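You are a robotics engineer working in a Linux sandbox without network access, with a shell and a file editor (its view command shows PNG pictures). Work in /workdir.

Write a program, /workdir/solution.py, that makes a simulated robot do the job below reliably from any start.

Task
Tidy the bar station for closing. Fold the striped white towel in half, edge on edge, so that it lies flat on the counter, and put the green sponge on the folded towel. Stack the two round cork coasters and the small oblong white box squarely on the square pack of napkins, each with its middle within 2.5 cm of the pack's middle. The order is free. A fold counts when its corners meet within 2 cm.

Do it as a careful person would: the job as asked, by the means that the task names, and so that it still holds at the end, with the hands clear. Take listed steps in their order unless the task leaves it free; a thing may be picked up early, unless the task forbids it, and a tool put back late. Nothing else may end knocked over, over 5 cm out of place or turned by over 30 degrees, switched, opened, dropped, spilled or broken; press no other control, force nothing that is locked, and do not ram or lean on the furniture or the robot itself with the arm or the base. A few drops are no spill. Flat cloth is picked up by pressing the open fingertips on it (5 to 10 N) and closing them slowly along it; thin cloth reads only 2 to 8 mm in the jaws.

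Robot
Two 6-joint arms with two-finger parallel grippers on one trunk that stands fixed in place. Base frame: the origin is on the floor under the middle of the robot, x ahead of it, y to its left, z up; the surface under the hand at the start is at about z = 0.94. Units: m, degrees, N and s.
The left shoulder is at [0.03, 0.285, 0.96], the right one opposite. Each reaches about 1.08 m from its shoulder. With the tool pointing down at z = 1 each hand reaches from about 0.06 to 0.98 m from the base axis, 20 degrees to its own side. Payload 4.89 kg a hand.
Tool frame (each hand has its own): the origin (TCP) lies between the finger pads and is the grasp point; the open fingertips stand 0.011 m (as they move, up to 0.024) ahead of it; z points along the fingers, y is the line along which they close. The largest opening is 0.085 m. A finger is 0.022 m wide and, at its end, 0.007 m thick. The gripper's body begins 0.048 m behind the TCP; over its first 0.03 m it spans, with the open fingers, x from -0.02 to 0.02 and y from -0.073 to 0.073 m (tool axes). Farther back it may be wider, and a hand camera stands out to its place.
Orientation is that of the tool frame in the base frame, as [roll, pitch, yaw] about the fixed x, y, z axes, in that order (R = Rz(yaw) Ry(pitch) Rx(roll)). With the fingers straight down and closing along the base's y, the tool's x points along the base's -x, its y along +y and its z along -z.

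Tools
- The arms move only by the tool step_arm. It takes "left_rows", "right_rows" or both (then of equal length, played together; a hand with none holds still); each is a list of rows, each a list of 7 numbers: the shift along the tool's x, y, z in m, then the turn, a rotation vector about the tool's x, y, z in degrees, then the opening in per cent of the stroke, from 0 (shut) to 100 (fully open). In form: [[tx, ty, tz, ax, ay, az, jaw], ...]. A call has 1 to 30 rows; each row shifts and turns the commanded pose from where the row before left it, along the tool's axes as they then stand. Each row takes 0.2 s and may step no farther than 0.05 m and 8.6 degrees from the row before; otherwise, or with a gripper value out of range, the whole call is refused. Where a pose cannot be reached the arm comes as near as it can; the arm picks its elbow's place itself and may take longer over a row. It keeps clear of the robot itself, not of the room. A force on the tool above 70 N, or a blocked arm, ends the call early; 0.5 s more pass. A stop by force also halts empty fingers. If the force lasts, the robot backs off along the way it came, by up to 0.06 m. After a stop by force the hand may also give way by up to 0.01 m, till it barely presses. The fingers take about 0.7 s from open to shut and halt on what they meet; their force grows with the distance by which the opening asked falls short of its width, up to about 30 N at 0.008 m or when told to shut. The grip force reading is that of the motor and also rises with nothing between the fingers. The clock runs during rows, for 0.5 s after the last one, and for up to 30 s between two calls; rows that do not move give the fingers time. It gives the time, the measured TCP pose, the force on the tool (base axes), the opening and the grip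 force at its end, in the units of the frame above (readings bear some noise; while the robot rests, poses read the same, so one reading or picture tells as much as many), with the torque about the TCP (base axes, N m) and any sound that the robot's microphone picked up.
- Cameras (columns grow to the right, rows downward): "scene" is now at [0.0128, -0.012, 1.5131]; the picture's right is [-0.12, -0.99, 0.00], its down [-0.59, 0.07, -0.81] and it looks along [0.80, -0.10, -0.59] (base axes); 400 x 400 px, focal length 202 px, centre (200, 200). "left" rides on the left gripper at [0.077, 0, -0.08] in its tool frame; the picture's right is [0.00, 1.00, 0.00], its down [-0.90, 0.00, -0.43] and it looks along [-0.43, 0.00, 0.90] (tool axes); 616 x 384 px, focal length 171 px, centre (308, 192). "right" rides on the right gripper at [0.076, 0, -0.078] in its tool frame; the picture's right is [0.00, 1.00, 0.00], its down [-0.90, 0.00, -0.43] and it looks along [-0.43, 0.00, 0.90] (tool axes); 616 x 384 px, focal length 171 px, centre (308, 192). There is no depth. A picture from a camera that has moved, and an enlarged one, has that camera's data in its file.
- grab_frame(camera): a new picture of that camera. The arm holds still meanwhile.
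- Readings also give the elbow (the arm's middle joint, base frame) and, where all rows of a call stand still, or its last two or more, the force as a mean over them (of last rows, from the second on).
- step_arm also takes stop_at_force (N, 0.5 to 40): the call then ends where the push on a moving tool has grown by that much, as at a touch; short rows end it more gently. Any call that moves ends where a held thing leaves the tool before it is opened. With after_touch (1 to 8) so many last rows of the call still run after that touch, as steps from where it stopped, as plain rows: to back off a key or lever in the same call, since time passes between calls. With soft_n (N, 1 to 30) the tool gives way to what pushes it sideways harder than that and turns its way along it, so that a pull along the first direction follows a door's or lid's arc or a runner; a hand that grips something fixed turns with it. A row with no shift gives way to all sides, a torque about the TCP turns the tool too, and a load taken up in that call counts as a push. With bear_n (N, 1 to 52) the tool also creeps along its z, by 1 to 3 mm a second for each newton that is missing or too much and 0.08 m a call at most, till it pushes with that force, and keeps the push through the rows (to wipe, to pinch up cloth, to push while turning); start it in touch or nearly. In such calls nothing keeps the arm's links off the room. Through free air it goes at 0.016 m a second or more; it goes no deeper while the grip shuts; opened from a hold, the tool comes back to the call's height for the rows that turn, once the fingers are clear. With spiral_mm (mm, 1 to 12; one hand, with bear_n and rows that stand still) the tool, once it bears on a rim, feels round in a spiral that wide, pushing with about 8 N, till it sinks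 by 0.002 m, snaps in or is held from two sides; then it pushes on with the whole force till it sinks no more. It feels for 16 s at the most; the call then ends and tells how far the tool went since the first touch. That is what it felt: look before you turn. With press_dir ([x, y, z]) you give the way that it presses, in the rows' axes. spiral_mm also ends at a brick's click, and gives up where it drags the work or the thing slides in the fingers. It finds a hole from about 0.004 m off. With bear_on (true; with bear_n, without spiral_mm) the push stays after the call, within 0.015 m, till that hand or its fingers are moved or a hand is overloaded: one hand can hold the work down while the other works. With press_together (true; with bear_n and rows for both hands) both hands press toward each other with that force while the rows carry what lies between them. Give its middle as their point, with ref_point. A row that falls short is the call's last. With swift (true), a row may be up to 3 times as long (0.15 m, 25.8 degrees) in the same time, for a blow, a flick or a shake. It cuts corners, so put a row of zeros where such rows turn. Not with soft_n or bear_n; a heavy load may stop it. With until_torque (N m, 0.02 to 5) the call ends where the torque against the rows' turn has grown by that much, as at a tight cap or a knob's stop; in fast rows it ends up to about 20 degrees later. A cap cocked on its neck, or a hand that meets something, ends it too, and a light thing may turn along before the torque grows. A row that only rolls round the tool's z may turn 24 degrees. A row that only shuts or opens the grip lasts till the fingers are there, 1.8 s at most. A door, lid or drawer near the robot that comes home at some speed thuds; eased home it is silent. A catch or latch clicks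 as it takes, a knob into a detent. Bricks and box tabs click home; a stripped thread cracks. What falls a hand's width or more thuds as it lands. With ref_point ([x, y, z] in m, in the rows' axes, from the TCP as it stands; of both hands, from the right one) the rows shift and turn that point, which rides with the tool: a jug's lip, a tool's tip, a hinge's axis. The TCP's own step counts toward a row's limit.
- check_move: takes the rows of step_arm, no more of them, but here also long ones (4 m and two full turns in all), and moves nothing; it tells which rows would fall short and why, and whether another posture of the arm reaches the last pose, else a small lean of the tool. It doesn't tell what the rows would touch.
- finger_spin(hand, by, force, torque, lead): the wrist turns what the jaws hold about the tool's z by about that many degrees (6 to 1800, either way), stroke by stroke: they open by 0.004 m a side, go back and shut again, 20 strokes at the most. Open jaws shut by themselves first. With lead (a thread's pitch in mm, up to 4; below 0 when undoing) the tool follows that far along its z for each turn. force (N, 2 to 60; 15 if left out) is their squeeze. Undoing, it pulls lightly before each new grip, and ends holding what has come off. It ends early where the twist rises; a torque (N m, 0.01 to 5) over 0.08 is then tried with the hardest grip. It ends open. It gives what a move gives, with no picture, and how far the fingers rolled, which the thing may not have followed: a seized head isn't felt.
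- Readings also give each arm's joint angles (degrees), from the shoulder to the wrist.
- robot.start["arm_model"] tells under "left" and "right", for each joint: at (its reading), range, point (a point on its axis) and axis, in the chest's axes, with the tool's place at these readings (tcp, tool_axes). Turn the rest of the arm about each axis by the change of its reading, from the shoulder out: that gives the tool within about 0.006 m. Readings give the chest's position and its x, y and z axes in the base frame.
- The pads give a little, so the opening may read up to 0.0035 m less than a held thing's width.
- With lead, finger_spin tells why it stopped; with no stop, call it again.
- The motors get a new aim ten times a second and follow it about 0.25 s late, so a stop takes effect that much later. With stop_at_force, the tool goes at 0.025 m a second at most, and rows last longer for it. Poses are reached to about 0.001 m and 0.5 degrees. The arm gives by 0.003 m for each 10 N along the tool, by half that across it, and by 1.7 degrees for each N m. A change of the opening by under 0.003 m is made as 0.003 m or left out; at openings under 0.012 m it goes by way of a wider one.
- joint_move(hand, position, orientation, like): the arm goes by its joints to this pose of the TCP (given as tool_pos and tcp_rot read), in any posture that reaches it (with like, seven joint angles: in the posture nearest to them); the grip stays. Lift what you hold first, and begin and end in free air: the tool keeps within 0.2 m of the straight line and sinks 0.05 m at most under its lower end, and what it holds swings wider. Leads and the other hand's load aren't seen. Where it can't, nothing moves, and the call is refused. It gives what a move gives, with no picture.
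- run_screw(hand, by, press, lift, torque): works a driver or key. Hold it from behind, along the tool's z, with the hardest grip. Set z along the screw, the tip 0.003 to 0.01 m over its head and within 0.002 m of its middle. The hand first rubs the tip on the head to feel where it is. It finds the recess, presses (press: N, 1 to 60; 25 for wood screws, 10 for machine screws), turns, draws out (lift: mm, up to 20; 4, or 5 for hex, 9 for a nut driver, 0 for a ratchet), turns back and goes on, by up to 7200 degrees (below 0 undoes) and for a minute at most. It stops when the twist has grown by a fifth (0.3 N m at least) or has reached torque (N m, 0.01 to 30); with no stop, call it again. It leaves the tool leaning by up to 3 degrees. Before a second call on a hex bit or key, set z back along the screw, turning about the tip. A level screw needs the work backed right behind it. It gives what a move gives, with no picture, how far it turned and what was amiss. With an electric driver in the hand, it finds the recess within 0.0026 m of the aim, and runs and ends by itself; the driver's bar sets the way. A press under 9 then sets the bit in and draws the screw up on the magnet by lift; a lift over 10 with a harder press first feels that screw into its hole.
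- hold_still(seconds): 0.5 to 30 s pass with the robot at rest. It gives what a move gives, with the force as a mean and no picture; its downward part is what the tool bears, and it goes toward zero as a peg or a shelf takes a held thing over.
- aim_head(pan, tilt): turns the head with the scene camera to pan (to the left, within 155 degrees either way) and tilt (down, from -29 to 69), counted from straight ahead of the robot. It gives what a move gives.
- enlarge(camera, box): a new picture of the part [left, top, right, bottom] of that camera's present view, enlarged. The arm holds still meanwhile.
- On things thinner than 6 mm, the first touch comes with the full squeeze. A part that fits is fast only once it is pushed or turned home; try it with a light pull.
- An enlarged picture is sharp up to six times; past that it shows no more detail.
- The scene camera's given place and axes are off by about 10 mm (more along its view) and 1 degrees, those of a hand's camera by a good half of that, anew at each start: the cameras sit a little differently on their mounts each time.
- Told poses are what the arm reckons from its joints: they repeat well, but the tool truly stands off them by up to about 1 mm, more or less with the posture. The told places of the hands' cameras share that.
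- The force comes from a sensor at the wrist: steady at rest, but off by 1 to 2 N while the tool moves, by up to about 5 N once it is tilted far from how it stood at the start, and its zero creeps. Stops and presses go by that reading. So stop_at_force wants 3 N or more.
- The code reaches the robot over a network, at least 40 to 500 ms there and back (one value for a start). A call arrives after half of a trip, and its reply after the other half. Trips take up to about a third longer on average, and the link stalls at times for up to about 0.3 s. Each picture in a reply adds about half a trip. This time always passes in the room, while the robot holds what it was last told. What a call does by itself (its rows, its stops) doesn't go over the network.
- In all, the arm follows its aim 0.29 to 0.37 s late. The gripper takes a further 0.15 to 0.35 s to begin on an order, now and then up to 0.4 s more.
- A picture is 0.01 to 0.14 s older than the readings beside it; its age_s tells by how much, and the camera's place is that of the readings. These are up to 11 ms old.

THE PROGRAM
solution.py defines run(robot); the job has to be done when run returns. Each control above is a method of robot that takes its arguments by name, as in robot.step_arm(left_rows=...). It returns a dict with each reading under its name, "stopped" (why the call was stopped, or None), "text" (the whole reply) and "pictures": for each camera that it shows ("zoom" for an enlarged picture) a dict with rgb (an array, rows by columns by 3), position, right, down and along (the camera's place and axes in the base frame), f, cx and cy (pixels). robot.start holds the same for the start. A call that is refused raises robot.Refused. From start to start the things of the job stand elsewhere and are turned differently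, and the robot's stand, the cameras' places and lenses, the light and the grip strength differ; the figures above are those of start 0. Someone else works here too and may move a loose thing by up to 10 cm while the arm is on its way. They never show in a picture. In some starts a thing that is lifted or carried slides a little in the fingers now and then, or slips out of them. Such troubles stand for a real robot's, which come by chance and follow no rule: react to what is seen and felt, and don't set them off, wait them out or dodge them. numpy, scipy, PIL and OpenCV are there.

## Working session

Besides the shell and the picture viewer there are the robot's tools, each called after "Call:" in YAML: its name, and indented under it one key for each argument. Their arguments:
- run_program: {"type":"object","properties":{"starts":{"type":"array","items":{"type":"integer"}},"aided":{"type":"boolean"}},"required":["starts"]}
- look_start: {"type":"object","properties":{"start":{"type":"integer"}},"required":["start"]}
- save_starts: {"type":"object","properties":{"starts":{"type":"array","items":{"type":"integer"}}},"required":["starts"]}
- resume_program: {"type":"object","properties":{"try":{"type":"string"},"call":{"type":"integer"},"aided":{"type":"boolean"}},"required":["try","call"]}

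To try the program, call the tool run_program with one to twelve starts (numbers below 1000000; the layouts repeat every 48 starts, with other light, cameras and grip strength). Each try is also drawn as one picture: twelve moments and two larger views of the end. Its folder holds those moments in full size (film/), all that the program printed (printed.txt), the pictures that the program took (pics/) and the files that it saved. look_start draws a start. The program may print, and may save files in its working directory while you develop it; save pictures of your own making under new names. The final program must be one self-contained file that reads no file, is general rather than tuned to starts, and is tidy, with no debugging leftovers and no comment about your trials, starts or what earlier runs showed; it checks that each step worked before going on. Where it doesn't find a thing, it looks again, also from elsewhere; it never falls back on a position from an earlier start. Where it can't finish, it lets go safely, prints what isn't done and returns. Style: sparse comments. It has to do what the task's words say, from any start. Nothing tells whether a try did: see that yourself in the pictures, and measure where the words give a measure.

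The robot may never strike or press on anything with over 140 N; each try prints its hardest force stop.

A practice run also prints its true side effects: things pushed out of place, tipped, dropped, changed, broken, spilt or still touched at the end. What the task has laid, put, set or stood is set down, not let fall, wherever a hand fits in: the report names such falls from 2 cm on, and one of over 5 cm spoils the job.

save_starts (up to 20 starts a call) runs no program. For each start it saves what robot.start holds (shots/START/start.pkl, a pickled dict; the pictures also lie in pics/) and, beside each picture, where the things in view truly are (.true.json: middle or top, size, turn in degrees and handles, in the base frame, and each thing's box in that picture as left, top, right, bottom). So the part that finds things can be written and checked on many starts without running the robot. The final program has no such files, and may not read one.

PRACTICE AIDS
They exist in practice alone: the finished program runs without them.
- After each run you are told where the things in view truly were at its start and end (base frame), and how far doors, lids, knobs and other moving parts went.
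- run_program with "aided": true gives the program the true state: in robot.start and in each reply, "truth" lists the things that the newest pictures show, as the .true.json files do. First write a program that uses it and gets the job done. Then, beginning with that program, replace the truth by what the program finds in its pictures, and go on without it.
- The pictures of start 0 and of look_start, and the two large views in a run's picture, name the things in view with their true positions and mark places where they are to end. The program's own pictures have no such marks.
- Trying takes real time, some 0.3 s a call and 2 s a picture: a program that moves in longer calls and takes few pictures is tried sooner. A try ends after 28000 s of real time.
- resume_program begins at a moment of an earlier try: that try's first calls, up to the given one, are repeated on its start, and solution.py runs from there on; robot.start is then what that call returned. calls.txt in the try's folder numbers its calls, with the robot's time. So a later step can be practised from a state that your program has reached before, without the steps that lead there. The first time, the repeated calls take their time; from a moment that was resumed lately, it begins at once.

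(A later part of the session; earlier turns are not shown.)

Call:
run_program:
  starts: [318,319,320,321,323,324,325,326,328,329,330,394]

```text
start 318: the program ran to its end; ended at 286 s after 126 calls; force stops 0; side effects: none; picture: runs/116_start318/film.png
truly, at the start (base frame, m): bar towel middle [0.544, 0.131, 0.941], its own corners [[0.69, -0.027, 0.941], [0.692, 0.275, 0.941], [0.408, 0.283, 0.941], [0.406, -0.018, 0.943]], 100% lying open; mixing counter top [0.76, -0.7, 0.94], turned 90.0 degrees; coaster middle [0.484, -0.128, 0.943], turned -25.0 degrees; napkin pack middle [0.856, -0.264, 0.96], turned -29.0 degrees; coaster middle [0.463, -0.382, 0.943], turned 161.0 degrees; cocktail pick box middle [0.805, 0.046, 0.955], turned 90.0 degrees; sponge middle [0.963, 0.044, 0.956]; rinser plate middle [0.695, -0.388, 0.963], slid to -0.0 (shut 0.0, open 0.006); ice block middle [0.64, -0.608, 1.01], turned 85.0 degrees
truly, at the end (base frame, m): bar towel middle [0.502, 0.129, 0.942], its own corners [[0.568, -0.028, 0.943], [0.576, 0.274, 0.943], [0.574, 0.276, 0.941], [0.562, -0.026, 0.941]], 52% lying open; coaster middle [0.856, -0.266, 0.983], turned -36.0 degrees; napkin pack middle [0.856, -0.264, 0.96], turned -29.0 degrees; coaster middle [0.856, -0.266, 0.989], turned 169.0 degrees; cocktail pick box middle [0.857, -0.267, 1.007], turned 60.0 degrees; sponge middle [0.507, 0.135, 0.958]; ice block middle [0.64, -0.608, 1.01], turned 85.0 degrees; rinser plate middle [0.695, -0.388, 0.963], slid to -0.0 (shut 0.0, open 0.006); cutting board middle [0.579, -0.684, 0.96], turned 92.0 degrees
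truly, parts that move: rinser plate slides from 0 (shut) to 6 (open) mm: -0 at the start, -0 to -0 on the way, -0 at the end

start 319: the program ran to its end; ended at 305 s after 146 calls; force stops 0; side effects: none; picture: runs/116_start319/film.png
truly, at the start (base frame, m): bar towel middle [0.544, 0.231, 0.941], its own corners [[0.69, 0.073, 0.941], [0.692, 0.375, 0.941], [0.408, 0.383, 0.941], [0.406, 0.082, 0.943]], 100% lying open; coaster middle [0.581, -0.052, 0.943], turned 83.0 degrees; napkin pack middle [0.914, -0.105, 0.96], turned 162.0 degrees; coaster middle [0.433, -0.32, 0.943], turned -12.0 degrees; cocktail pick box middle [0.757, 0.032, 0.955], turned 90.0 degrees; sponge middle [0.919, 0.323, 0.956]; rinser plate middle [0.695, -0.288, 0.963], slid to -0.0 (shut 0.0, open 0.006); ice block middle [0.64, -0.508, 1.01], turned 85.0 degrees; small shaker tin middle [0.775, -0.525, 1.183], turned 90.0 degrees; shaker tin middle [0.775, -0.525, 1.05], turned 90.0 degrees
truly, at the end (base frame, m): bar towel middle [0.505, 0.234, 0.942], its own corners [[0.573, 0.076, 0.943], [0.578, 0.378, 0.943], [0.575, 0.383, 0.941], [0.568, 0.081, 0.941]], 52% lying open; coaster middle [0.915, -0.108, 0.983], turned 71.0 degrees; napkin pack middle [0.914, -0.105, 0.96], turned 162.0 degrees; coaster middle [0.914, -0.106, 0.989], turned -4.0 degrees; cocktail pick box middle [0.913, -0.108, 1.007], turned 73.0 degrees; sponge middle [0.509, 0.233, 0.958]; ice block middle [0.64, -0.508, 1.01], turned 85.0 degrees; cutting board middle [0.579, -0.584, 0.96], turned 92.0 degrees; rinser plate middle [0.695, -0.288, 0.963], slid to -0.0 (shut 0.0, open 0.006); small shaker tin middle [0.775, -0.525, 1.183], turned 90.0 degrees
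truly, parts that move: rinser plate slides from 0 (shut) to 6 (open) mm: -0 at the start, -0 to -0 on the way, -0 at the end
Trouble: the second coaster is not in the fingers

start 320: the program ran to its end; ended at 255 s after 128 calls; force stops 0; side effects: none; picture: runs/116_start320/film.png
truly, at the start (base frame, m): bar towel middle [0.544, 0.181, 0.941], its own corners [[0.69, 0.023, 0.941], [0.692, 0.325, 0.941], [0.408, 0.333, 0.941], [0.406, 0.032, 0.943]], 100% lying open; coaster middle [0.646, -0.116, 0.943], turned -40.0 degrees; napkin pack middle [0.879, 0.039, 0.96], turned -29.0 degrees; coaster middle [0.532, -0.303, 0.943], turned -26.0 degrees; cocktail pick box middle [0.927, -0.148, 0.955], turned 90.0 degrees; sponge middle [0.978, 0.305, 0.956]; rinser plate middle [0.695, -0.338, 0.963], slid to -0.0 (shut 0.0, open 0.006); ice block middle [0.64, -0.558, 1.01], turned 85.0 degrees
truly, at the end (base frame, m): bar towel middle [0.506, 0.183, 0.942], its own corners [[0.574, 0.026, 0.942], [0.58, 0.328, 0.943], [0.578, 0.33, 0.941], [0.564, 0.029, 0.941]], 51% lying open; coaster middle [0.879, 0.037, 0.983], turned -42.0 degrees; napkin pack middle [0.879, 0.039, 0.96], turned -29.0 degrees; coaster middle [0.88, 0.037, 0.989], turned -28.0 degrees; cocktail pick box middle [0.88, 0.037, 1.007], turned 151.0 degrees; sponge middle [0.508, 0.18, 0.958]; ice block middle [0.64, -0.558, 1.01], turned 85.0 degrees; cutting board middle [0.579, -0.634, 0.96], turned 92.0 degrees; rinser plate middle [0.695, -0.338, 0.963], slid to -0.0 (shut 0.0, open 0.006)
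truly, parts that move: rinser plate slides from 0 (shut) to 6 (open) mm: -0 at the start, -0 to -0 on the way, -0 at the end

start 321: the program ran to its end; ended at 255 s after 136 calls; force stops 0; side effects: none; picture: runs/116_start321/film.png
truly, at the start (base frame, m): bar towel middle [0.594, 0.181, 0.941], its own corners [[0.74, 0.023, 0.941], [0.742, 0.325, 0.941], [0.458, 0.333, 0.941], [0.456, 0.032, 0.943]], 100% lying open; mixing counter top [0.81, -0.65, 0.94], turned 90.0 degrees; coaster middle [0.724, -0.037, 0.943], turned 93.0 degrees; napkin pack middle [0.751, -0.168, 0.96], turned 177.0 degrees; coaster middle [0.562, -0.345, 0.943], turned -102.0 degrees; cocktail pick box middle [0.921, -0.104, 0.955], turned 90.0 degrees; sponge middle [1.081, 0.215, 0.956]; rinser plate middle [0.745, -0.338, 0.963], slid to -0.0 (shut 0.0, open 0.006); ice block middle [0.69, -0.558, 1.01], turned 85.0 degrees
truly, at the end (base frame, m): bar towel middle [0.552, 0.184, 0.942], its own corners [[0.618, 0.026, 0.943], [0.628, 0.328, 0.943], [0.621, 0.333, 0.941], [0.612, 0.031, 0.941]], 52% lying open; coaster middle [0.753, -0.168, 0.983], turned 115.0 degrees; napkin pack middle [0.751, -0.168, 0.96], turned 177.0 degrees; coaster middle [0.752, -0.167, 0.989], turned -134.0 degrees; cocktail pick box middle [0.753, -0.167, 1.007], turned 79.0 degrees; sponge middle [0.573, 0.183, 0.958]; ice block middle [0.69, -0.558, 1.01], turned 85.0 degrees; cutting board middle [0.629, -0.634, 0.96], turned 92.0 degrees
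truly, parts that move: rinser plate slides from 0 (shut) to 6 (open) mm: -0 at the start, -0 to -0 on the way, -0 at the end
Trouble: a move fell short: stopped in row 9 (right hand): the held thing left the tool; the commanded pose is now the measured one

start 323: the program ran to its end; ended at 247 s after 126 calls; force stops 0; side effects: none; picture: runs/116_start323/film.png
truly, at the start (base frame, m): bar towel middle [0.594, 0.181, 0.941], its own corners [[0.74, 0.023, 0.941], [0.742, 0.325, 0.941], [0.458, 0.333, 0.941], [0.456, 0.032, 0.943]], 100% lying open; coaster middle [0.509, -0.093, 0.943], turned -121.0 degrees; napkin pack middle [0.888, -0.206, 0.96], turned 85.0 degrees; coaster middle [0.566, -0.326, 0.943], turned -34.0 degrees; cocktail pick box middle [0.805, 0.066, 0.955], turned 90.0 degrees; sponge middle [0.938, 0.21, 0.956]; rinser plate middle [0.745, -0.338, 0.963], slid to -0.0 (shut 0.0, open 0.006)
truly, at the end (base frame, m): bar towel middle [0.559, 0.184, 0.942], its own corners [[0.624, 0.024, 0.942], [0.629, 0.326, 0.943], [0.625, 0.338, 0.941], [0.634, 0.036, 0.941]], 54% lying open; coaster middle [0.886, -0.208, 0.989], turned -131.0 degrees; napkin pack middle [0.888, -0.206, 0.96], turned 85.0 degrees; coaster middle [0.887, -0.208, 0.983], turned -37.0 degrees; cocktail pick box middle [0.886, -0.206, 1.007], turned 86.0 degrees; sponge middle [0.565, 0.186, 0.958]; ice block middle [0.69, -0.558, 1.01], turned 85.0 degrees; cutting board middle [0.629, -0.634, 0.96], turned 92.0 degrees
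truly, parts that move: rinser plate slides from 0 (shut) to 6 (open) mm: -0 at the start, -0 to -0 on the way, -0 at the end

start 324: the program ran to its end; ended at 256 s after 129 calls; force stops 0; side effects: none; picture: runs/116_start324/film.png
truly, at the start (base frame, m): bar towel middle [0.544, 0.231, 0.941], its own corners [[0.69, 0.073, 0.941], [0.692, 0.375, 0.941], [0.408, 0.383, 0.941], [0.406, 0.082, 0.943]], 100% lying open; mixing counter top [0.76, -0.6, 0.94], turned 90.0 degrees; coaster middle [0.554, -0.171, 0.943], turned 112.0 degrees; napkin pack middle [0.902, -0.09, 0.96], turned 157.0 degrees; coaster middle [0.439, -0.34, 0.943], turned -177.0 degrees; cocktail pick box middle [0.881, 0.103, 0.955], turned 90.0 degrees; sponge middle [0.956, 0.255, 0.956]; rinser plate middle [0.695, -0.288, 0.963], slid to -0.0 (shut 0.0, open 0.006); ice block middle [0.64, -0.508, 1.01], turned 85.0 degrees; small shaker tin middle [0.775, -0.525, 1.183], turned 90.0 degrees; shaker tin middle [0.775, -0.525, 1.05], turned 90.0 degrees; cutting board middle [0.579, -0.584, 0.96], turned 92.0 degrees
truly, at the end (base frame, m): bar towel middle [0.504, 0.232, 0.942], its own corners [[0.571, 0.075, 0.943], [0.579, 0.377, 0.943], [0.576, 0.379, 0.941], [0.562, 0.078, 0.941]], 50% lying open; coaster middle [0.901, -0.09, 0.983], turned 112.0 degrees; napkin pack middle [0.902, -0.09, 0.96], turned 157.0 degrees; coaster middle [0.903, -0.09, 0.989], turned -160.0 degrees; cocktail pick box middle [0.901, -0.091, 1.007], turned 67.0 degrees; sponge middle [0.505, 0.233, 0.958]; ice block middle [0.64, -0.508, 1.01], turned 85.0 degrees; cutting board middle [0.579, -0.584, 0.96], turned 92.0 degrees; rinser plate middle [0.695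, -0.288, 0.963], slid to -0.0 (shut 0.0, open 0.006); small shaker tin middle [0.775, -0.525, 1.183], turned 90.0 degrees
truly, parts that move: rinser plate slides from 0 (shut) to 6 (open) mm: -0 at the start, -0 to -0 on the way, -0 at the end

start 325: the program ran to its end; ended at 229 s after 128 calls; force stops 0; side effects: none; picture: runs/116_start325/film.png
truly, at the start (base frame, m): bar towel middle [0.594, 0.231, 0.941], its own corners [[0.74, 0.073, 0.941], [0.742, 0.375, 0.941], [0.458, 0.383, 0.941], [0.456, 0.082, 0.943]], 100% lying open; mixing counter top [0.81, -0.6, 0.94], turned 90.0 degrees; coaster middle [0.578, 0.0, 0.943], turned 16.0 degrees; napkin pack middle [0.94, -0.136, 0.96], turned 33.0 degrees; coaster middle [0.532, -0.266, 0.943], turned 12.0 degrees; cocktail pick box middle [0.808, -0.089, 0.955], turned 90.0 degrees; sponge middle [0.799, 0.15, 0.956]; rinser plate middle [0.745, -0.288, 0.963], slid to -0.0 (shut 0.0, open 0.006); ice block middle [0.69, -0.508, 1.01], turned 85.0 degrees; small shaker tin middle [0.825, -0.525, 1.183], turned 90.0 degrees; cutting board middle [0.629, -0.584, 0.96], turned 92.0 degrees; shaker tin middle [0.825, -0.525, 1.05], turned 90.0 degrees
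truly, at the end (base frame, m): bar towel middle [0.554, 0.231, 0.942], its own corners [[0.618, 0.072, 0.943], [0.63, 0.374, 0.943], [0.628, 0.378, 0.941], [0.613, 0.077, 0.941]], 51% lying open; coaster middle [0.94, -0.136, 0.983], turned 38.0 degrees; napkin pack middle [0.94, -0.136, 0.96], turned 33.0 degrees; coaster middle [0.939, -0.136, 0.989], turned 19.0 degrees; cocktail pick box middle [0.938, -0.136, 1.007], turned 123.0 degrees; sponge middle [0.556, 0.232, 0.958]; ice block middle [0.69, -0.508, 1.01], turned 85.0 degrees; cutting board middle [0.629, -0.584, 0.96], turned 92.0 degrees
truly, parts that move: rinser plate slides from 0 (shut) to 6 (open) mm: -0 at the start, -0 to -0 on the way, -0 at the end

start 326: the program ran to its end; ended at 277 s after 129 calls; force stops 0; side effects: none; picture: runs/116_start326/film.png
truly, at the start (base frame, m): bar towel middle [0.544, 0.282, 0.941], its own corners [[0.689, 0.124, 0.941], [0.692, 0.425, 0.941], [0.408, 0.433, 0.941], [0.406, 0.132, 0.943]], 100% lying open; coaster middle [0.46, 0.05, 0.943], turned 78.0 degrees; napkin pack middle [0.801, 0.004, 0.96], turned -67.0 degrees; coaster middle [0.511, -0.144, 0.943], turned -51.0 degrees; cocktail pick box middle [0.978, 0.178, 0.955], turned 90.0 degrees; sponge middle [0.829, 0.135, 0.956]; rinser plate middle [0.695, -0.238, 0.963], slid to -0.0 (shut 0.0, open 0.006)
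truly, at the end (base frame, m): bar towel middle [0.5, 0.279, 0.942], its own corners [[0.567, 0.122, 0.943], [0.573, 0.424, 0.943], [0.572, 0.426, 0.941], [0.561, 0.125, 0.941]], 52% lying open; mixing counter top [0.76, -0.55, 0.94], turned 90.0 degrees; coaster middle [0.801, 0.006, 0.989], turned 24.0 degrees; napkin pack middle [0.801, 0.005, 0.96], turned -67.0 degrees; coaster middle [0.801, 0.006, 0.983], turned -84.0 degrees; cocktail pick box middle [0.801, 0.005, 1.007], turned 113.0 degrees; sponge middle [0.503, 0.281, 0.958]; ice block middle [0.64, -0.458, 1.01], turned 85.0 degrees; cutting board middle [0.579, -0.534, 0.96], turned 92.0 degrees; small shaker tin middle [0.775, -0.475, 1.183], turned 90.0 degrees; rinser plate middle [0.695, -0.238, 0.963], slid to -0.0 (shut 0.0, open 0.006); shaker tin middle [0.775, -0.475, 1.05], turned 90.0 degrees
truly, parts that move: rinser plate slides from 0 (shut) to 6 (open) mm: -0 at the start, -0 to -0 on the way, -0 at the end

start 328: the program ran to its end; ended at 268 s after 129 calls; force stops 0; side effects: none; picture: runs/116_start328/film.png
truly, at the start (base frame, m): bar towel middle [0.544, 0.281, 0.941], its own corners [[0.69, 0.123, 0.941], [0.692, 0.425, 0.941], [0.408, 0.433, 0.941], [0.406, 0.132, 0.943]], 100% lying open; coaster middle [0.452, -0.066, 0.943], turned 179.0 degrees; napkin pack middle [0.865, -0.106, 0.96], turned -155.0 degrees; coaster middle [0.454, -0.243, 0.943], turned -129.0 degrees; cocktail pick box middle [0.92, 0.212, 0.955], turned 90.0 degrees; sponge middle [0.789, 0.13, 0.956]; rinser plate middle [0.695, -0.238, 0.963], slid to -0.0 (shut 0.0, open 0.006); ice block middle [0.64, -0.458, 1.01], turned 85.0 degrees; small shaker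 tin middle [0.775, -0.475, 1.183], turned 90.0 degrees
truly, at the end (base frame, m): bar towel middle [0.503, 0.281, 0.942], its own corners [[0.57, 0.124, 0.943], [0.577, 0.426, 0.943], [0.574, 0.428, 0.941], [0.563, 0.127, 0.941]], 51% lying open; mixing counter top [0.76, -0.55, 0.94], turned 90.0 degrees; coaster middle [0.865, -0.106, 0.983], turned 155.0 degrees; napkin pack middle [0.865, -0.106, 0.96], turned -155.0 degrees; coaster middle [0.865, -0.107, 0.989], turned -153.0 degrees; cocktail pick box middle [0.866, -0.108, 1.007], turned 26.0 degrees; sponge middle [0.506, 0.28, 0.958]; ice block middle [0.64, -0.458, 1.01], turned 85.0 degrees; cutting board middle [0.579, -0.534, 0.96], turned 92.0 degrees; small shaker tin middle [0.775, -0.475, 1.183], turned 90.0 degrees; rinser plate middle [0.695, -0.238, 0.963], slid to -0.0 (shut 0.0, open 0.006); shaker tin middle [0.775, -0.475, 1.05], turned 90.0 degrees
truly, parts that move: rinser plate slides from 0 (shut) to 6 (open) mm: -0 at the start, -0 to -0 on the way, -0 at the end

start 329: the program ran to its end; ended at 235 s after 128 calls; force stops 0; side effects: none; picture: runs/116_start329/film.png
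truly, at the start (base frame, m): bar towel middle [0.544, 0.281, 0.941], its own corners [[0.69, 0.123, 0.941], [0.692, 0.425, 0.941], [0.408, 0.433, 0.941], [0.406, 0.132, 0.943]], 100% lying open; mixing counter top [0.76, -0.55, 0.94], turned 90.0 degrees; coaster middle [0.465, 0.001, 0.943], turned -106.0 degrees; napkin pack middle [0.687, -0.057, 0.96], turned -72.0 degrees; coaster middle [0.538, -0.253, 0.943], turned 134.0 degrees; cocktail pick box middle [0.963, -0.003, 0.955], turned 90.0 degrees; sponge middle [1.003, 0.322, 0.956]; rinser plate middle [0.695, -0.238, 0.963], slid to -0.0 (shut 0.0, open 0.006); ice block middle [0.64, -0.458, 1.01], turned 85.0 degrees
truly, at the end (base frame, m): bar towel middle [0.504, 0.279, 0.942], its own corners [[0.57, 0.122, 0.943], [0.578, 0.423, 0.943], [0.577, 0.427, 0.941], [0.564, 0.125, 0.941]], 51% lying open; mixing counter top [0.76, -0.55, 0.94], turned 90.0 degrees; coaster middle [0.689, -0.059, 0.983], turned -139.0 degrees; napkin pack middle [0.687, -0.057, 0.96], turned -72.0 degrees; coaster middle [0.688, -0.058, 0.989], turned 111.0 degrees; cocktail pick box middle [0.689, -0.059, 1.007], turned 108.0 degrees; sponge middle [0.506, 0.275, 0.958]; ice block middle [0.64, -0.458, 1.01], turned 85.0 degrees; cutting board middle [0.579, -0.534, 0.96], turned 92.0 degrees; small shaker tin middle [0.775, -0.475, 1.183], turned 90.0 degrees; rinser plate middle [0.695, -0.238, 0.963], slid to -0.0 (shut 0.0, open 0.006); shaker tin middle [0.775, -0.475, 1.05], turned 90.0 degrees
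truly, parts that move: rinser plate slides from 0 (shut) to 6 (open) mm: -0 at the start, -0 to -0 on the way, -0 at the end

start 330: the program ran to its end; ended at 242 s after 129 calls; force stops 0; side effects: none; picture: runs/116_start330/film.png
truly, at the start (base frame, m): bar towel middle [0.544, 0.181, 0.941], its own corners [[0.69, 0.023, 0.941], [0.692, 0.325, 0.941], [0.408, 0.333, 0.941], [0.406, 0.032, 0.943]], 100% lying open; mixing counter top [0.76, -0.65, 0.94], turned 90.0 degrees; coaster middle [0.537, -0.134, 0.943], turned 44.0 degrees; napkin pack middle [0.929, -0.084, 0.96], turned 130.0 degrees; coaster middle [0.441, -0.338, 0.943], turned 80.0 degrees; cocktail pick box middle [1.036, 0.131, 0.955], turned 90.0 degrees; sponge middle [0.869, 0.16, 0.956]
truly, at the end (base frame, m): bar towel middle [0.503, 0.184, 0.942], its own corners [[0.567, 0.028, 0.943], [0.574, 0.329, 0.943], [0.579, 0.33, 0.941], [0.562, 0.029, 0.941]], 51% lying open; coaster middle [0.926, -0.087, 0.983], turned 43.0 degrees; napkin pack middle [0.929, -0.084, 0.96], turned 130.0 degrees; coaster middle [0.927, -0.086, 0.989], turned 99.0 degrees; cocktail pick box middle [0.926, -0.086, 1.007], turned 40.0 degrees; sponge middle [0.507, 0.183, 0.958]; ice block middle [0.64, -0.558, 1.01], turned 85.0 degrees; cutting board middle [0.579, -0.634, 0.96], turned 92.0 degrees; rinser plate middle [0.695, -0.338, 0.963], slid to -0.0 (shut 0.0, open 0.006)
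truly, parts that move: rinser plate slides from 0 (shut) to 6 (open) mm: -0 at the start, -0 to -0 on the way, -0 at the end

start 394: the program ran to its end; ended at 379 s after 199 calls; force stops 0; side effects: none; picture: runs/116_start394/film.png
truly, at the start (base frame, m): bar towel middle [0.956, -0.131, 0.941], its own corners [[0.81, 0.027, 0.941], [0.808, -0.275, 0.941], [1.092, -0.283, 0.941], [1.094, 0.018, 0.943]], 100% lying open; mixing counter top [0.74, 0.7, 0.94], turned -90.0 degrees; coaster middle [0.843, 0.165, 0.943], turned -18.0 degrees; napkin pack middle [0.688, -0.043, 0.96], turned 73.0 degrees; coaster middle [1.015, 0.386, 0.943], turned -85.0 degrees; cocktail pick box middle [0.422, 0.024, 0.955], turned -90.0 degrees; sponge middle [0.672, -0.265, 0.956]; rinser plate middle [0.805, 0.388, 0.963], slid to -0.0 (shut 0.0, open 0.006)
truly, at the end (base frame, m): bar towel middle [0.852, -0.003, 0.942], its own corners [[0.926, 0.15, 0.941], [0.915, -0.152, 0.941], [0.92, -0.153, 0.943], [0.919, 0.149, 0.945]], 52% lying open; mixing counter top [0.74, 0.7, 0.94], turned -90.0 degrees; coaster middle [0.689, -0.042, 0.983], turned -17.0 degrees; napkin pack middle [0.688, -0.043, 0.96], turned 74.0 degrees; coaster middle [0.686, -0.042, 0.989], turned -86.0 degrees; cocktail pick box middle [0.687, -0.043, 1.007], turned -106.0 degrees; sponge middle [0.856, 0.002, 0.958]; small shaker tin middle [0.725, 0.625, 1.183], turned -90.0 degrees
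truly, parts that move: rinser plate slides from 0 (shut) to 6 (open) mm: -0 at the start, -0 to -0 on the way, -0 at the end
```

View /workdir/runs/116_start321/film.png

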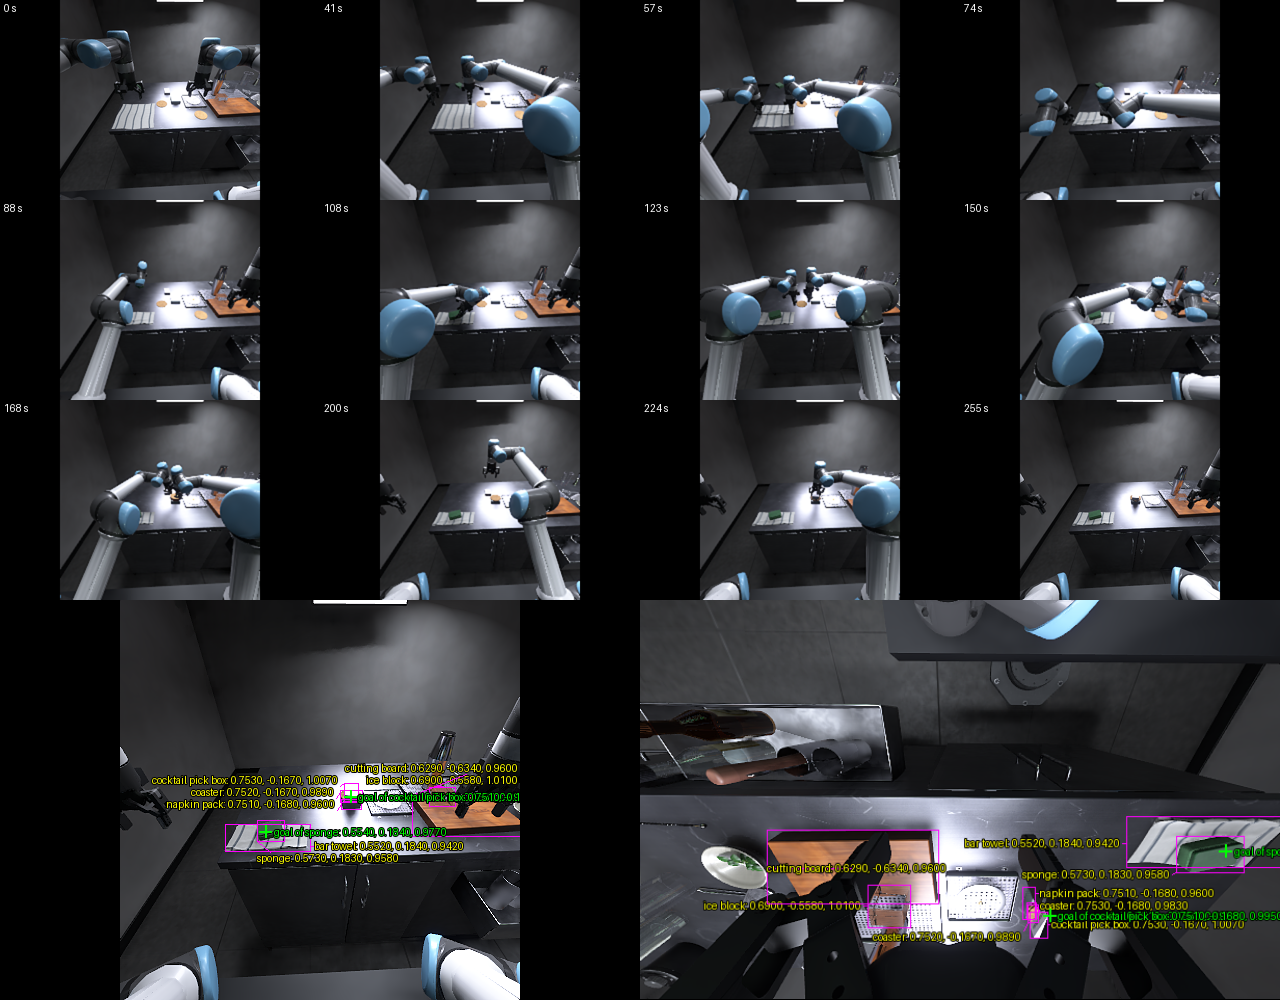

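```bash
cd /workdir/runs; grep -v "grab_frame" 116_start321/calls.txt | cut -c1-150 | awk 'NF>4' | head; grep -v "grab_frame" 116_start319/calls.txt | cut -c1-150 | awk 'NF>4' | head; ls 116_start321/pics | wc -l; ls 116_start321/pics | grep png | tr '\n' ' '
```

```text
114
000_left.png 000_right.png 000_scene.png 002_left.png 003_right.png 006_left.png 007_right.png 009_left.png 010_right.png 013_left.png 014_right.png 016_left.png 017_right.png 020_left.png 021_right.png 030_left.png 031_right.png 045_left.png 046_right.png 049_left.png 061_left.png 064_left.png 065_right.png 067_left.png 068_right.png 079_left.png 080_right.png 085_left.png 086_right.png 088_left.png 089_right.png 091_left.png 092_right.png 106_left.png 107_right.png 111_left.png 112_right.png 115_left.png 116_right.png 118_right.png 128_left.png 129_right.png 131_left.png 132_right.png 135_right.png 141_right.png 145_right.png 147_left.png 148_right.png 151_left.png 152_right.png 154_left.png 155_right.png 157_left.png 158_right.png 160_left.png 161_right.png 
```

Call:
run_program:
  starts: [337,338,339,340,341,342,343,344,345,347,348,442]

```text
start 337: the program ran to its end; ended at 289 s after 141 calls; force stops 0; side effects: none; picture: runs/117_start337/film.png
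truly, at the start (base frame, m): bar towel middle [0.594, 0.231, 0.941], its own corners [[0.74, 0.073, 0.941], [0.742, 0.375, 0.941], [0.458, 0.383, 0.941], [0.456, 0.082, 0.943]], 100% lying open; coaster middle [0.489, -0.07, 0.943], turned 16.0 degrees; napkin pack middle [0.867, -0.147, 0.96], turned 131.0 degrees; coaster middle [0.568, -0.216, 0.943], turned -56.0 degrees; cocktail pick box middle [0.833, 0.128, 0.955], turned 90.0 degrees; sponge middle [0.952, 0.298, 0.956]; rinser plate middle [0.745, -0.288, 0.963], slid to -0.0 (shut 0.0, open 0.006); ice block middle [0.69, -0.508, 1.01], turned 85.0 degrees
truly, at the end (base frame, m): bar towel middle [0.555, 0.232, 0.942], its own corners [[0.62, 0.073, 0.943], [0.63, 0.375, 0.943], [0.628, 0.378, 0.941], [0.613, 0.077, 0.941]], 51% lying open; mixing counter top [0.81, -0.6, 0.94], turned 90.0 degrees; coaster middle [0.866, -0.148, 0.989], turned 15.0 degrees; napkin pack middle [0.867, -0.147, 0.96], turned 131.0 degrees; coaster middle [0.867, -0.148, 0.983], turned -58.0 degrees; cocktail pick box middle [0.866, -0.148, 1.007], turned 41.0 degrees; sponge middle [0.558, 0.23, 0.958]; ice block middle [0.69, -0.508, 1.01], turned 85.0 degrees; cutting board middle [0.629, -0.584, 0.96], turned 92.0 degrees
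truly, parts that move: rinser plate slides from 0 (shut) to 6 (open) mm: -0 at the start, -0 to -0 on the way, -0 at the end
Trouble: the fingers met something on their way down

start 338: the program ran to its end; ended at 252 s after 128 calls; force stops 0; side effects: none; picture: runs/117_start338/film.png
truly, at the start (base frame, m): bar towel middle [0.544, 0.231, 0.941], its own corners [[0.69, 0.073, 0.941], [0.692, 0.375, 0.941], [0.408, 0.383, 0.941], [0.406, 0.082, 0.943]], 100% lying open; coaster middle [0.462, 0.007, 0.943], turned 69.0 degrees; napkin pack middle [0.92, 0.036, 0.96], turned 97.0 degrees; coaster middle [0.531, -0.155, 0.943], turned 85.0 degrees; cocktail pick box middle [0.807, 0.155, 0.955], turned 90.0 degrees; sponge middle [0.949, 0.305, 0.956]; rinser plate middle [0.695, -0.288, 0.963], slid to -0.0 (shut 0.0, open 0.006)
truly, at the end (base frame, m): bar towel middle [0.503, 0.231, 0.942], its own corners [[0.57, 0.074, 0.943], [0.577, 0.375, 0.943], [0.577, 0.378, 0.941], [0.564, 0.076, 0.941]], 52% lying open; coaster middle [0.919, 0.035, 0.989], turned 16.0 degrees; napkin pack middle [0.92, 0.036, 0.96], turned 97.0 degrees; coaster middle [0.92, 0.035, 0.983], turned 62.0 degrees; cocktail pick box middle [0.92, 0.035, 1.007], turned 97.0 degrees; sponge middle [0.507, 0.229, 0.958]; ice block middle [0.64, -0.508, 1.01], turned 85.0 degrees; cutting board middle [0.579, -0.584, 0.96], turned 92.0 degrees; rinser plate middle [0.695, -0.288, 0.963], slid to -0.0 (shut 0.0, open 0.006); small shaker tin middle [0.775, -0.525, 1.183], turned 90.0 degrees
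truly, parts that move: rinser plate slides from 0 (shut) to 6 (open) mm: -0 at the start, -0 to -0 on the way, -0 at the end

start 339: the program ran to its end; ended at 234 s after 124 calls; force stops 0; side effects: none; picture: runs/117_start339/film.png
truly, at the start (base frame, m): bar towel middle [0.544, 0.131, 0.941], its own corners [[0.69, -0.027, 0.941], [0.692, 0.275, 0.941], [0.408, 0.283, 0.941], [0.406, -0.018, 0.943]], 100% lying open; mixing counter top [0.76, -0.7, 0.94], turned 90.0 degrees; coaster middle [0.594, -0.196, 0.943], turned -92.0 degrees; napkin pack middle [0.731, -0.099, 0.96], turned 138.0 degrees; coaster middle [0.542, -0.389, 0.943], turned 117.0 degrees; cocktail pick box middle [1.012, -0.031, 0.955], turned 90.0 degrees; sponge middle [0.78, 0.108, 0.956]; rinser plate middle [0.695, -0.388, 0.963], slid to -0.0 (shut 0.0, open 0.006)
truly, at the end (base frame, m): bar towel middle [0.503, 0.132, 0.942], its own corners [[0.571, -0.025, 0.943], [0.578, 0.277, 0.943], [0.572, 0.28, 0.941], [0.563, -0.021, 0.941]], 50% lying open; coaster middle [0.733, -0.101, 0.983], turned -93.0 degrees; napkin pack middle [0.731, -0.099, 0.96], turned 138.0 degrees; coaster middle [0.733, -0.1, 0.989], turned 115.0 degrees; cocktail pick box middle [0.732, -0.102, 1.007], turned 138.0 degrees; sponge middle [0.505, 0.129, 0.958]; ice block middle [0.64, -0.608, 1.01], turned 85.0 degrees; rinser plate middle [0.695, -0.388, 0.963], slid to -0.0 (shut 0.0, open 0.006); cutting board middle [0.579, -0.684, 0.96], turned 92.0 degrees
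truly, parts that move: rinser plate slides from 0 (shut) to 6 (open) mm: -0 at the start, -0 to -0 on the way, -0 at the end

start 340: the program ran to its end; ended at 291 s after 139 calls; force stops 0; side effects: none; picture: runs/117_start340/film.png
truly, at the start (base frame, m): bar towel middle [0.544, 0.181, 0.941], its own corners [[0.69, 0.023, 0.941], [0.692, 0.325, 0.941], [0.408, 0.333, 0.941], [0.406, 0.032, 0.943]], 100% lying open; mixing counter top [0.76, -0.65, 0.94], turned 90.0 degrees; coaster middle [0.576, -0.159, 0.943], turned 167.0 degrees; napkin pack middle [0.906, -0.043, 0.96], turned 166.0 degrees; coaster middle [0.527, -0.321, 0.943], turned -154.0 degrees; cocktail pick box middle [0.782, 0.014, 0.955], turned 90.0 degrees; sponge middle [0.89, 0.263, 0.956]; rinser plate middle [0.695, -0.338, 0.963], slid to -0.0 (shut 0.0, open 0.006); ice block middle [0.64, -0.558, 1.01], turned 85.0 degrees
truly, at the end (base frame, m): bar towel middle [0.502, 0.178, 0.942], its own corners [[0.567, 0.021, 0.943], [0.577, 0.322, 0.943], [0.576, 0.324, 0.941], [0.56, 0.023, 0.941]], 52% lying open; coaster middle [0.905, -0.045, 0.983], turned 176.0 degrees; napkin pack middle [0.906, -0.043, 0.96], turned 166.0 degrees; coaster middle [0.904, -0.046, 0.989], turned -146.0 degrees; cocktail pick box middle [0.905, -0.045, 1.007], turned 76.0 degrees; sponge middle [0.504, 0.176, 0.958]; ice block middle [0.64, -0.558, 1.01], turned 85.0 degrees; cutting board middle [0.579, -0.634, 0.96], turned 92.0 degrees; rinser plate middle [0.695, -0.338, 0.963], slid to -0.0 (shut 0.0, open 0.006)
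truly, parts that move: rinser plate slides from 0 (shut) to 6 (open) mm: -0 at the start, -0 to -0 on the way, -0 at the end
Trouble: the fingers met something on their way down

start 341: the program ran to its end; ended at 228 s after 130 calls; force stops 0; side effects: none; picture: runs/117_start341/film.png
truly, at the start (base frame, m): bar towel middle [0.544, 0.231, 0.941], its own corners [[0.69, 0.073, 0.941], [0.692, 0.375, 0.941], [0.408, 0.383, 0.941], [0.406, 0.082, 0.943]], 100% lying open; mixing counter top [0.76, -0.6, 0.94], turned 90.0 degrees; coaster middle [0.442, -0.037, 0.943], turned 159.0 degrees; napkin pack middle [0.738, -0.127, 0.96], turned -166.0 degrees; coaster middle [0.542, -0.199, 0.943], turned 67.0 degrees; cocktail pick box middle [1.021, -0.06, 0.955], turned 90.0 degrees; sponge middle [0.99, 0.157, 0.956]; rinser plate middle [0.695, -0.288, 0.963], slid to -0.0 (shut 0.0, open 0.006)
truly, at the end (base frame, m): bar towel middle [0.502, 0.236, 0.943], its own corners [[0.571, 0.079, 0.943], [0.571, 0.381, 0.943], [0.571, 0.384, 0.941], [0.565, 0.083, 0.941]], 50% lying open; coaster middle [0.738, -0.127, 0.989], turned 106.0 degrees; napkin pack middle [0.739, -0.127, 0.96], turned -166.0 degrees; cocktail pick box middle [0.74, -0.128, 1.007], turned 104.0 degrees; sponge middle [0.507, 0.234, 0.958]; ice block middle [0.64, -0.508, 1.01], turned 85.0 degrees; cutting board middle [0.579, -0.584, 0.96], turned 92.0 degrees; rinser plate middle [0.695, -0.288, 0.963], slid to -0.0 (shut 0.0, open 0.006); small shaker tin middle [0.775, -0.525, 1.183], turned 90.0 degrees
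truly, parts that move: rinser plate slides from 0 (shut) to 6 (open) mm: -0 at the start, -0 to -0 on the way, -0 at the end

start 342: the program ran to its end; ended at 239 s after 128 calls; force stops 0; side effects: none; picture: runs/117_start342/film.png
truly, at the start (base frame, m): bar towel middle [0.594, 0.231, 0.941], its own corners [[0.74, 0.073, 0.941], [0.742, 0.375, 0.941], [0.458, 0.383, 0.941], [0.456, 0.082, 0.943]], 100% lying open; mixing counter top [0.81, -0.6, 0.94], turned 90.0 degrees; coaster middle [0.506, -0.147, 0.943], turned 108.0 degrees; napkin pack middle [0.864, 0.106, 0.96], turned -106.0 degrees; coaster middle [0.598, -0.309, 0.943], turned 142.0 degrees; cocktail pick box middle [0.975, 0.006, 0.955], turned 90.0 degrees; sponge middle [0.933, 0.3, 0.956]; rinser plate middle [0.745, -0.288, 0.963], slid to -0.0 (shut 0.0, open 0.006); ice block middle [0.69, -0.508, 1.01], turned 85.0 degrees; small shaker tin middle [0.825, -0.525, 1.183], turned 90.0 degrees; cutting board middle [0.629, -0.584, 0.96], turned 92.0 degrees
truly, at the end (base frame, m): bar towel middle [0.552, 0.229, 0.942], its own corners [[0.622, 0.073, 0.942], [0.626, 0.375, 0.943], [0.624, 0.376, 0.941], [0.611, 0.074, 0.941]], 52% lying open; coaster middle [0.865, 0.103, 0.983], turned 96.0 degrees; napkin pack middle [0.864, 0.106, 0.96], turned -106.0 degrees; coaster middle [0.863, 0.103, 0.989], turned 149.0 degrees; cocktail pick box middle [0.863, 0.102, 1.007], turned 74.0 degrees; sponge middle [0.553, 0.228, 0.958]; ice block middle [0.69, -0.508, 1.01], turned 85.0 degrees; cutting board middle [0.629, -0.584, 0.96], turned 92.0 degrees
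truly, parts that move: rinser plate slides from 0 (shut) to 6 (open) mm: -0 at the start, -0 to -0 on the way, -0 at the end

start 343: the program ran to its end; ended at 327 s after 144 calls; force stops 0; side effects: none; picture: runs/117_start343/film.png
truly, at the start (base frame, m): bar towel middle [0.544, 0.181, 0.941], its own corners [[0.69, 0.023, 0.941], [0.692, 0.325, 0.941], [0.408, 0.333, 0.941], [0.406, 0.032, 0.943]], 100% lying open; coaster middle [0.451, -0.095, 0.943], turned -73.0 degrees; napkin pack middle [0.605, -0.051, 0.96], turned 14.0 degrees; coaster middle [0.493, -0.275, 0.943], turned 129.0 degrees; cocktail pick box middle [0.921, -0.164, 0.955], turned 90.0 degrees; sponge middle [1.0, 0.097, 0.956]; rinser plate middle [0.695, -0.338, 0.963], slid to -0.0 (shut 0.0, open 0.006); ice block middle [0.64, -0.558, 1.01], turned 85.0 degrees; small shaker tin middle [0.775, -0.575, 1.183], turned 90.0 degrees
truly, at the end (base frame, m): bar towel middle [0.503, 0.182, 0.942], its own corners [[0.571, 0.025, 0.943], [0.579, 0.326, 0.943], [0.571, 0.331, 0.941], [0.564, 0.029, 0.941]], 51% lying open; coaster middle [0.606, -0.048, 0.983], turned -74.0 degrees; napkin pack middle [0.605, -0.051, 0.96], turned 13.0 degrees; coaster middle [0.606, -0.049, 0.989], turned 141.0 degrees; cocktail pick box middle [0.605, -0.051, 1.007], turned 104.0 degrees; sponge middle [0.505, 0.185, 0.958]; ice block middle [0.64, -0.558, 1.01], turned 85.0 degrees; cutting board middle [0.579, -0.634, 0.96], turned 92.0 degrees; rinser plate middle [0.695, -0.338, 0.963], slid to -0.0 (shut 0.0, open 0.006); small shaker tin middle [0.775, -0.575, 1.183], turned 90.0 degrees
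truly, parts that move: rinser plate slides from 0 (shut) to 6 (open) mm: -0 at the start, -0 to -0 on the way, -0 at the end
Trouble: the fingers met something on their way down

start 344: the program ran to its end; ended at 257 s after 125 calls; force stops 0; side effects: none; picture: runs/117_start344/film.png
truly, at the start (base frame, m): bar towel middle [0.544, 0.231, 0.941], its own corners [[0.69, 0.073, 0.941], [0.692, 0.375, 0.941], [0.408, 0.383, 0.941], [0.406, 0.082, 0.943]], 100% lying open; mixing counter top [0.76, -0.6, 0.94], turned 90.0 degrees; coaster middle [0.451, -0.182, 0.943], turned 4.0 degrees; napkin pack middle [0.513, -0.023, 0.96], turned 25.0 degrees; coaster middle [0.505, -0.319, 0.943], turned -36.0 degrees; cocktail pick box middle [0.937, 0.033, 0.955], turned 90.0 degrees; sponge middle [0.865, 0.231, 0.956]; rinser plate middle [0.695, -0.288, 0.963], slid to -0.0 (shut 0.0, open 0.006); ice block middle [0.64, -0.508, 1.01], turned 85.0 degrees; small shaker tin middle [0.775, -0.525, 1.183], turned 90.0 degrees; shaker tin middle [0.775, -0.525, 1.05], turned 90.0 degrees; cutting board middle [0.579, -0.584, 0.96], turned 92.0 degrees
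truly, at the end (base frame, m): bar towel middle [0.504, 0.23, 0.942], its own corners [[0.568, 0.072, 0.943], [0.579, 0.374, 0.943], [0.579, 0.375, 0.941], [0.561, 0.074, 0.941]], 51% lying open; coaster middle [0.513, -0.025, 0.983], turned 5.0 degrees; napkin pack middle [0.513, -0.023, 0.96], turned 25.0 degrees; coaster middle [0.513, -0.025, 0.989], turned -25.0 degrees; cocktail pick box middle [0.512, -0.025, 1.007], turned 114.0 degrees; sponge middle [0.507, 0.232, 0.958]; ice block middle [0.64, -0.508, 1.01], turned 85.0 degrees; cutting board middle [0.579, -0.584, 0.96], turned 92.0 degrees; rinser plate middle [0.695, -0.288, 0.963], slid to -0.0 (shut 0.0, open 0.006); small shaker tin middle [0.775, -0.525, 1.183], turned 90.0 degrees
truly, parts that move: rinser plate slides from 0 (shut) to 6 (open) mm: -0 at the start, -0 to -0 on the way, -0 at the end

start 345: the program ran to its end; ended at 250 s after 127 calls; force stops 0; side effects: none; picture: runs/117_start345/film.png
truly, at the start (base frame, m): bar towel middle [0.544, 0.231, 0.941], its own corners [[0.69, 0.073, 0.941], [0.692, 0.375, 0.941], [0.408, 0.383, 0.941], [0.406, 0.082, 0.943]], 100% lying open; coaster middle [0.462, -0.138, 0.943], turned -49.0 degrees; napkin pack middle [0.655, -0.015, 0.96], turned 163.0 degrees; coaster middle [0.437, -0.311, 0.943], turned 161.0 degrees; cocktail pick box middle [1.014, 0.13, 0.955], turned 90.0 degrees; sponge middle [0.878, 0.259, 0.956]; rinser plate middle [0.695, -0.288, 0.963], slid to -0.0 (shut 0.0, open 0.006); ice block middle [0.64, -0.508, 1.01], turned 85.0 degrees; small shaker tin middle [0.775, -0.525, 1.183], turned 90.0 degrees; shaker tin middle [0.775, -0.525, 1.05], turned 90.0 degrees; cutting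 board middle [0.579, -0.584, 0.96], turned 92.0 degrees
truly, at the end (base frame, m): bar towel middle [0.502, 0.232, 0.943], its own corners [[0.571, 0.078, 0.943], [0.572, 0.37, 0.943], [0.573, 0.381, 0.941], [0.565, 0.079, 0.941]], 51% lying open; coaster middle [0.658, -0.014, 0.983], turned -49.0 degrees; napkin pack middle [0.655, -0.015, 0.96], turned 162.0 degrees; coaster middle [0.658, -0.016, 0.989], turned 160.0 degrees; cocktail pick box middle [0.656, -0.014, 1.007], turned 72.0 degrees; sponge middle [0.507, 0.23, 0.958]; ice block middle [0.64, -0.508, 1.01], turned 85.0 degrees; cutting board middle [0.579, -0.584, 0.96], turned 92.0 degrees; rinser plate middle [0.695, -0.288, 0.963], slid to -0.0 (shut 0.0, open 0.006); small shaker tin middle [0.775, -0.525, 1.183], turned 90.0 degrees
truly, parts that move: rinser plate slides from 0 (shut) to 6 (open) mm: -0 at the start, -0 to -0 on the way, -0 at the end

start 347: the program ran to its end; ended at 224 s after 124 calls; force stops 0; side effects: none; picture: runs/117_start347/film.png
truly, at the start (base frame, m): bar towel middle [0.594, 0.231, 0.941], its own corners [[0.74, 0.073, 0.941], [0.742, 0.375, 0.941], [0.458, 0.383, 0.941], [0.456, 0.082, 0.943]], 100% lying open; coaster middle [0.571, -0.101, 0.943], turned -53.0 degrees; napkin pack middle [0.706, -0.007, 0.96], turned -169.0 degrees; coaster middle [0.53, -0.259, 0.943], turned 136.0 degrees; cocktail pick box middle [1.053, 0.183, 0.955], turned 90.0 degrees; sponge middle [0.857, 0.233, 0.956]; rinser plate middle [0.745, -0.288, 0.963], slid to -0.0 (shut 0.0, open 0.006); ice block middle [0.69, -0.508, 1.01], turned 85.0 degrees
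truly, at the end (base frame, m): bar towel middle [0.557, 0.233, 0.942], its own corners [[0.635, 0.08, 0.941], [0.627, 0.382, 0.943], [0.624, 0.382, 0.941], [0.618, 0.08, 0.941]], 52% lying open; mixing counter top [0.81, -0.6, 0.94], turned 90.0 degrees; coaster middle [0.707, -0.008, 0.983], turned -53.0 degrees; napkin pack middle [0.706, -0.007, 0.96], turned -170.0 degrees; coaster middle [0.706, -0.008, 0.989], turned 136.0 degrees; cocktail pick box middle [0.702, -0.007, 1.007], turned 100.0 degrees; sponge middle [0.559, 0.234, 0.958]; ice block middle [0.69, -0.508, 1.01], turned 85.0 degrees; cutting board middle [0.629, -0.584, 0.96], turned 92.0 degrees
truly, parts that move: rinser plate slides from 0 (shut) to 6 (open) mm: -0 at the start, -0 to -0 on the way, -0 at the end

start 348: the program ran to its end; ended at 240 s after 127 calls; force stops 0; side effects: none; picture: runs/117_start348/film.png
truly, at the start (base frame, m): bar towel middle [0.544, 0.281, 0.941], its own corners [[0.69, 0.123, 0.941], [0.692, 0.425, 0.941], [0.408, 0.433, 0.941], [0.406, 0.132, 0.943]], 100% lying open; coaster middle [0.553, -0.047, 0.943], turned 4.0 degrees; napkin pack middle [0.825, -0.102, 0.96], turned 29.0 degrees; coaster middle [0.456, -0.201, 0.943], turned 144.0 degrees; cocktail pick box middle [0.833, 0.063, 0.955], turned 90.0 degrees; sponge middle [0.993, 0.404, 0.956]; rinser plate middle [0.695, -0.238, 0.963], slid to -0.0 (shut 0.0, open 0.006); ice block middle [0.64, -0.458, 1.01], turned 85.0 degrees; small shaker tin middle [0.775, -0.475, 1.183], turned 90.0 degrees; shaker tin middle [0.775, -0.475, 1.05], turned 90.0 degrees; cutting board middle [0.579, -0.534, 0.96], turned 92.0 degrees
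truly, at the end (base frame, m): bar towel middle [0.505, 0.287, 0.942], its own corners [[0.571, 0.128, 0.942], [0.581, 0.43, 0.943], [0.578, 0.433, 0.941], [0.562, 0.132, 0.941]], 51% lying open; mixing counter top [0.76, -0.55, 0.94], turned 90.0 degrees; coaster middle [0.825, -0.103, 0.983], turned -7.0 degrees; napkin pack middle [0.825, -0.102, 0.96], turned 29.0 degrees; coaster middle [0.825, -0.102, 0.989], turned 132.0 degrees; cocktail pick box middle [0.824, -0.103, 1.007], turned 118.0 degrees; sponge middle [0.508, 0.285, 0.958]; ice block middle [0.64, -0.458, 1.01], turned 85.0 degrees; cutting board middle [0.579, -0.534, 0.96], turned 92.0 degrees; small shaker tin middle [0.775, -0.475, 1.183], turned 90.0 degrees; rinser plate middle [0.695, -0.238, 0.963], slid to -0.0 (shut 0.0, open 0.006); shaker tin middle [0.775, -0.475, 1.05], turned 90.0 degrees
truly, parts that move: rinser plate slides from 0 (shut) to 6 (open) mm: -0 at the start, -0 to -0 on the way, -0 at the end

start 442: the program ran to its end; ended at 374 s after 190 calls; force stops 0; side effects: none; picture: runs/117_start442/film.png
truly, at the start (base frame, m): bar towel middle [0.956, -0.131, 0.941], its own corners [[0.81, 0.026, 0.941], [0.808, -0.275, 0.941], [1.092, -0.283, 0.941], [1.094, 0.018, 0.943]], 100% lying open; mixing counter top [0.74, 0.7, 0.94], turned -90.0 degrees; coaster middle [0.843, 0.165, 0.943], turned -18.0 degrees; napkin pack middle [0.688, -0.043, 0.96], turned 73.0 degrees; coaster middle [1.015, 0.386, 0.943], turned -85.0 degrees; cocktail pick box middle [0.422, 0.024, 0.955], turned -90.0 degrees; sponge middle [0.672, -0.265, 0.956]
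truly, at the end (base frame, m): bar towel middle [0.852, 0.012, 0.942], its own corners [[0.925, 0.166, 0.941], [0.916, -0.136, 0.941], [0.919, -0.139, 0.943], [0.924, 0.162, 0.945]], 52% lying open; coaster middle [0.687, -0.043, 0.983], turned -17.0 degrees; napkin pack middle [0.688, -0.043, 0.96], turned 73.0 degrees; coaster middle [0.686, -0.044, 0.989], turned -85.0 degrees; cocktail pick box middle [0.687, -0.043, 1.007], turned -106.0 degrees; sponge middle [0.858, 0.014, 0.958]; small shaker tin middle [0.725, 0.625, 1.183], turned -90.0 degrees
truly, parts that move: rinser plate slides from 0 (shut) to 6 (open) mm: -0 at the start, -0 to -0 on the way, -0 at the end
```

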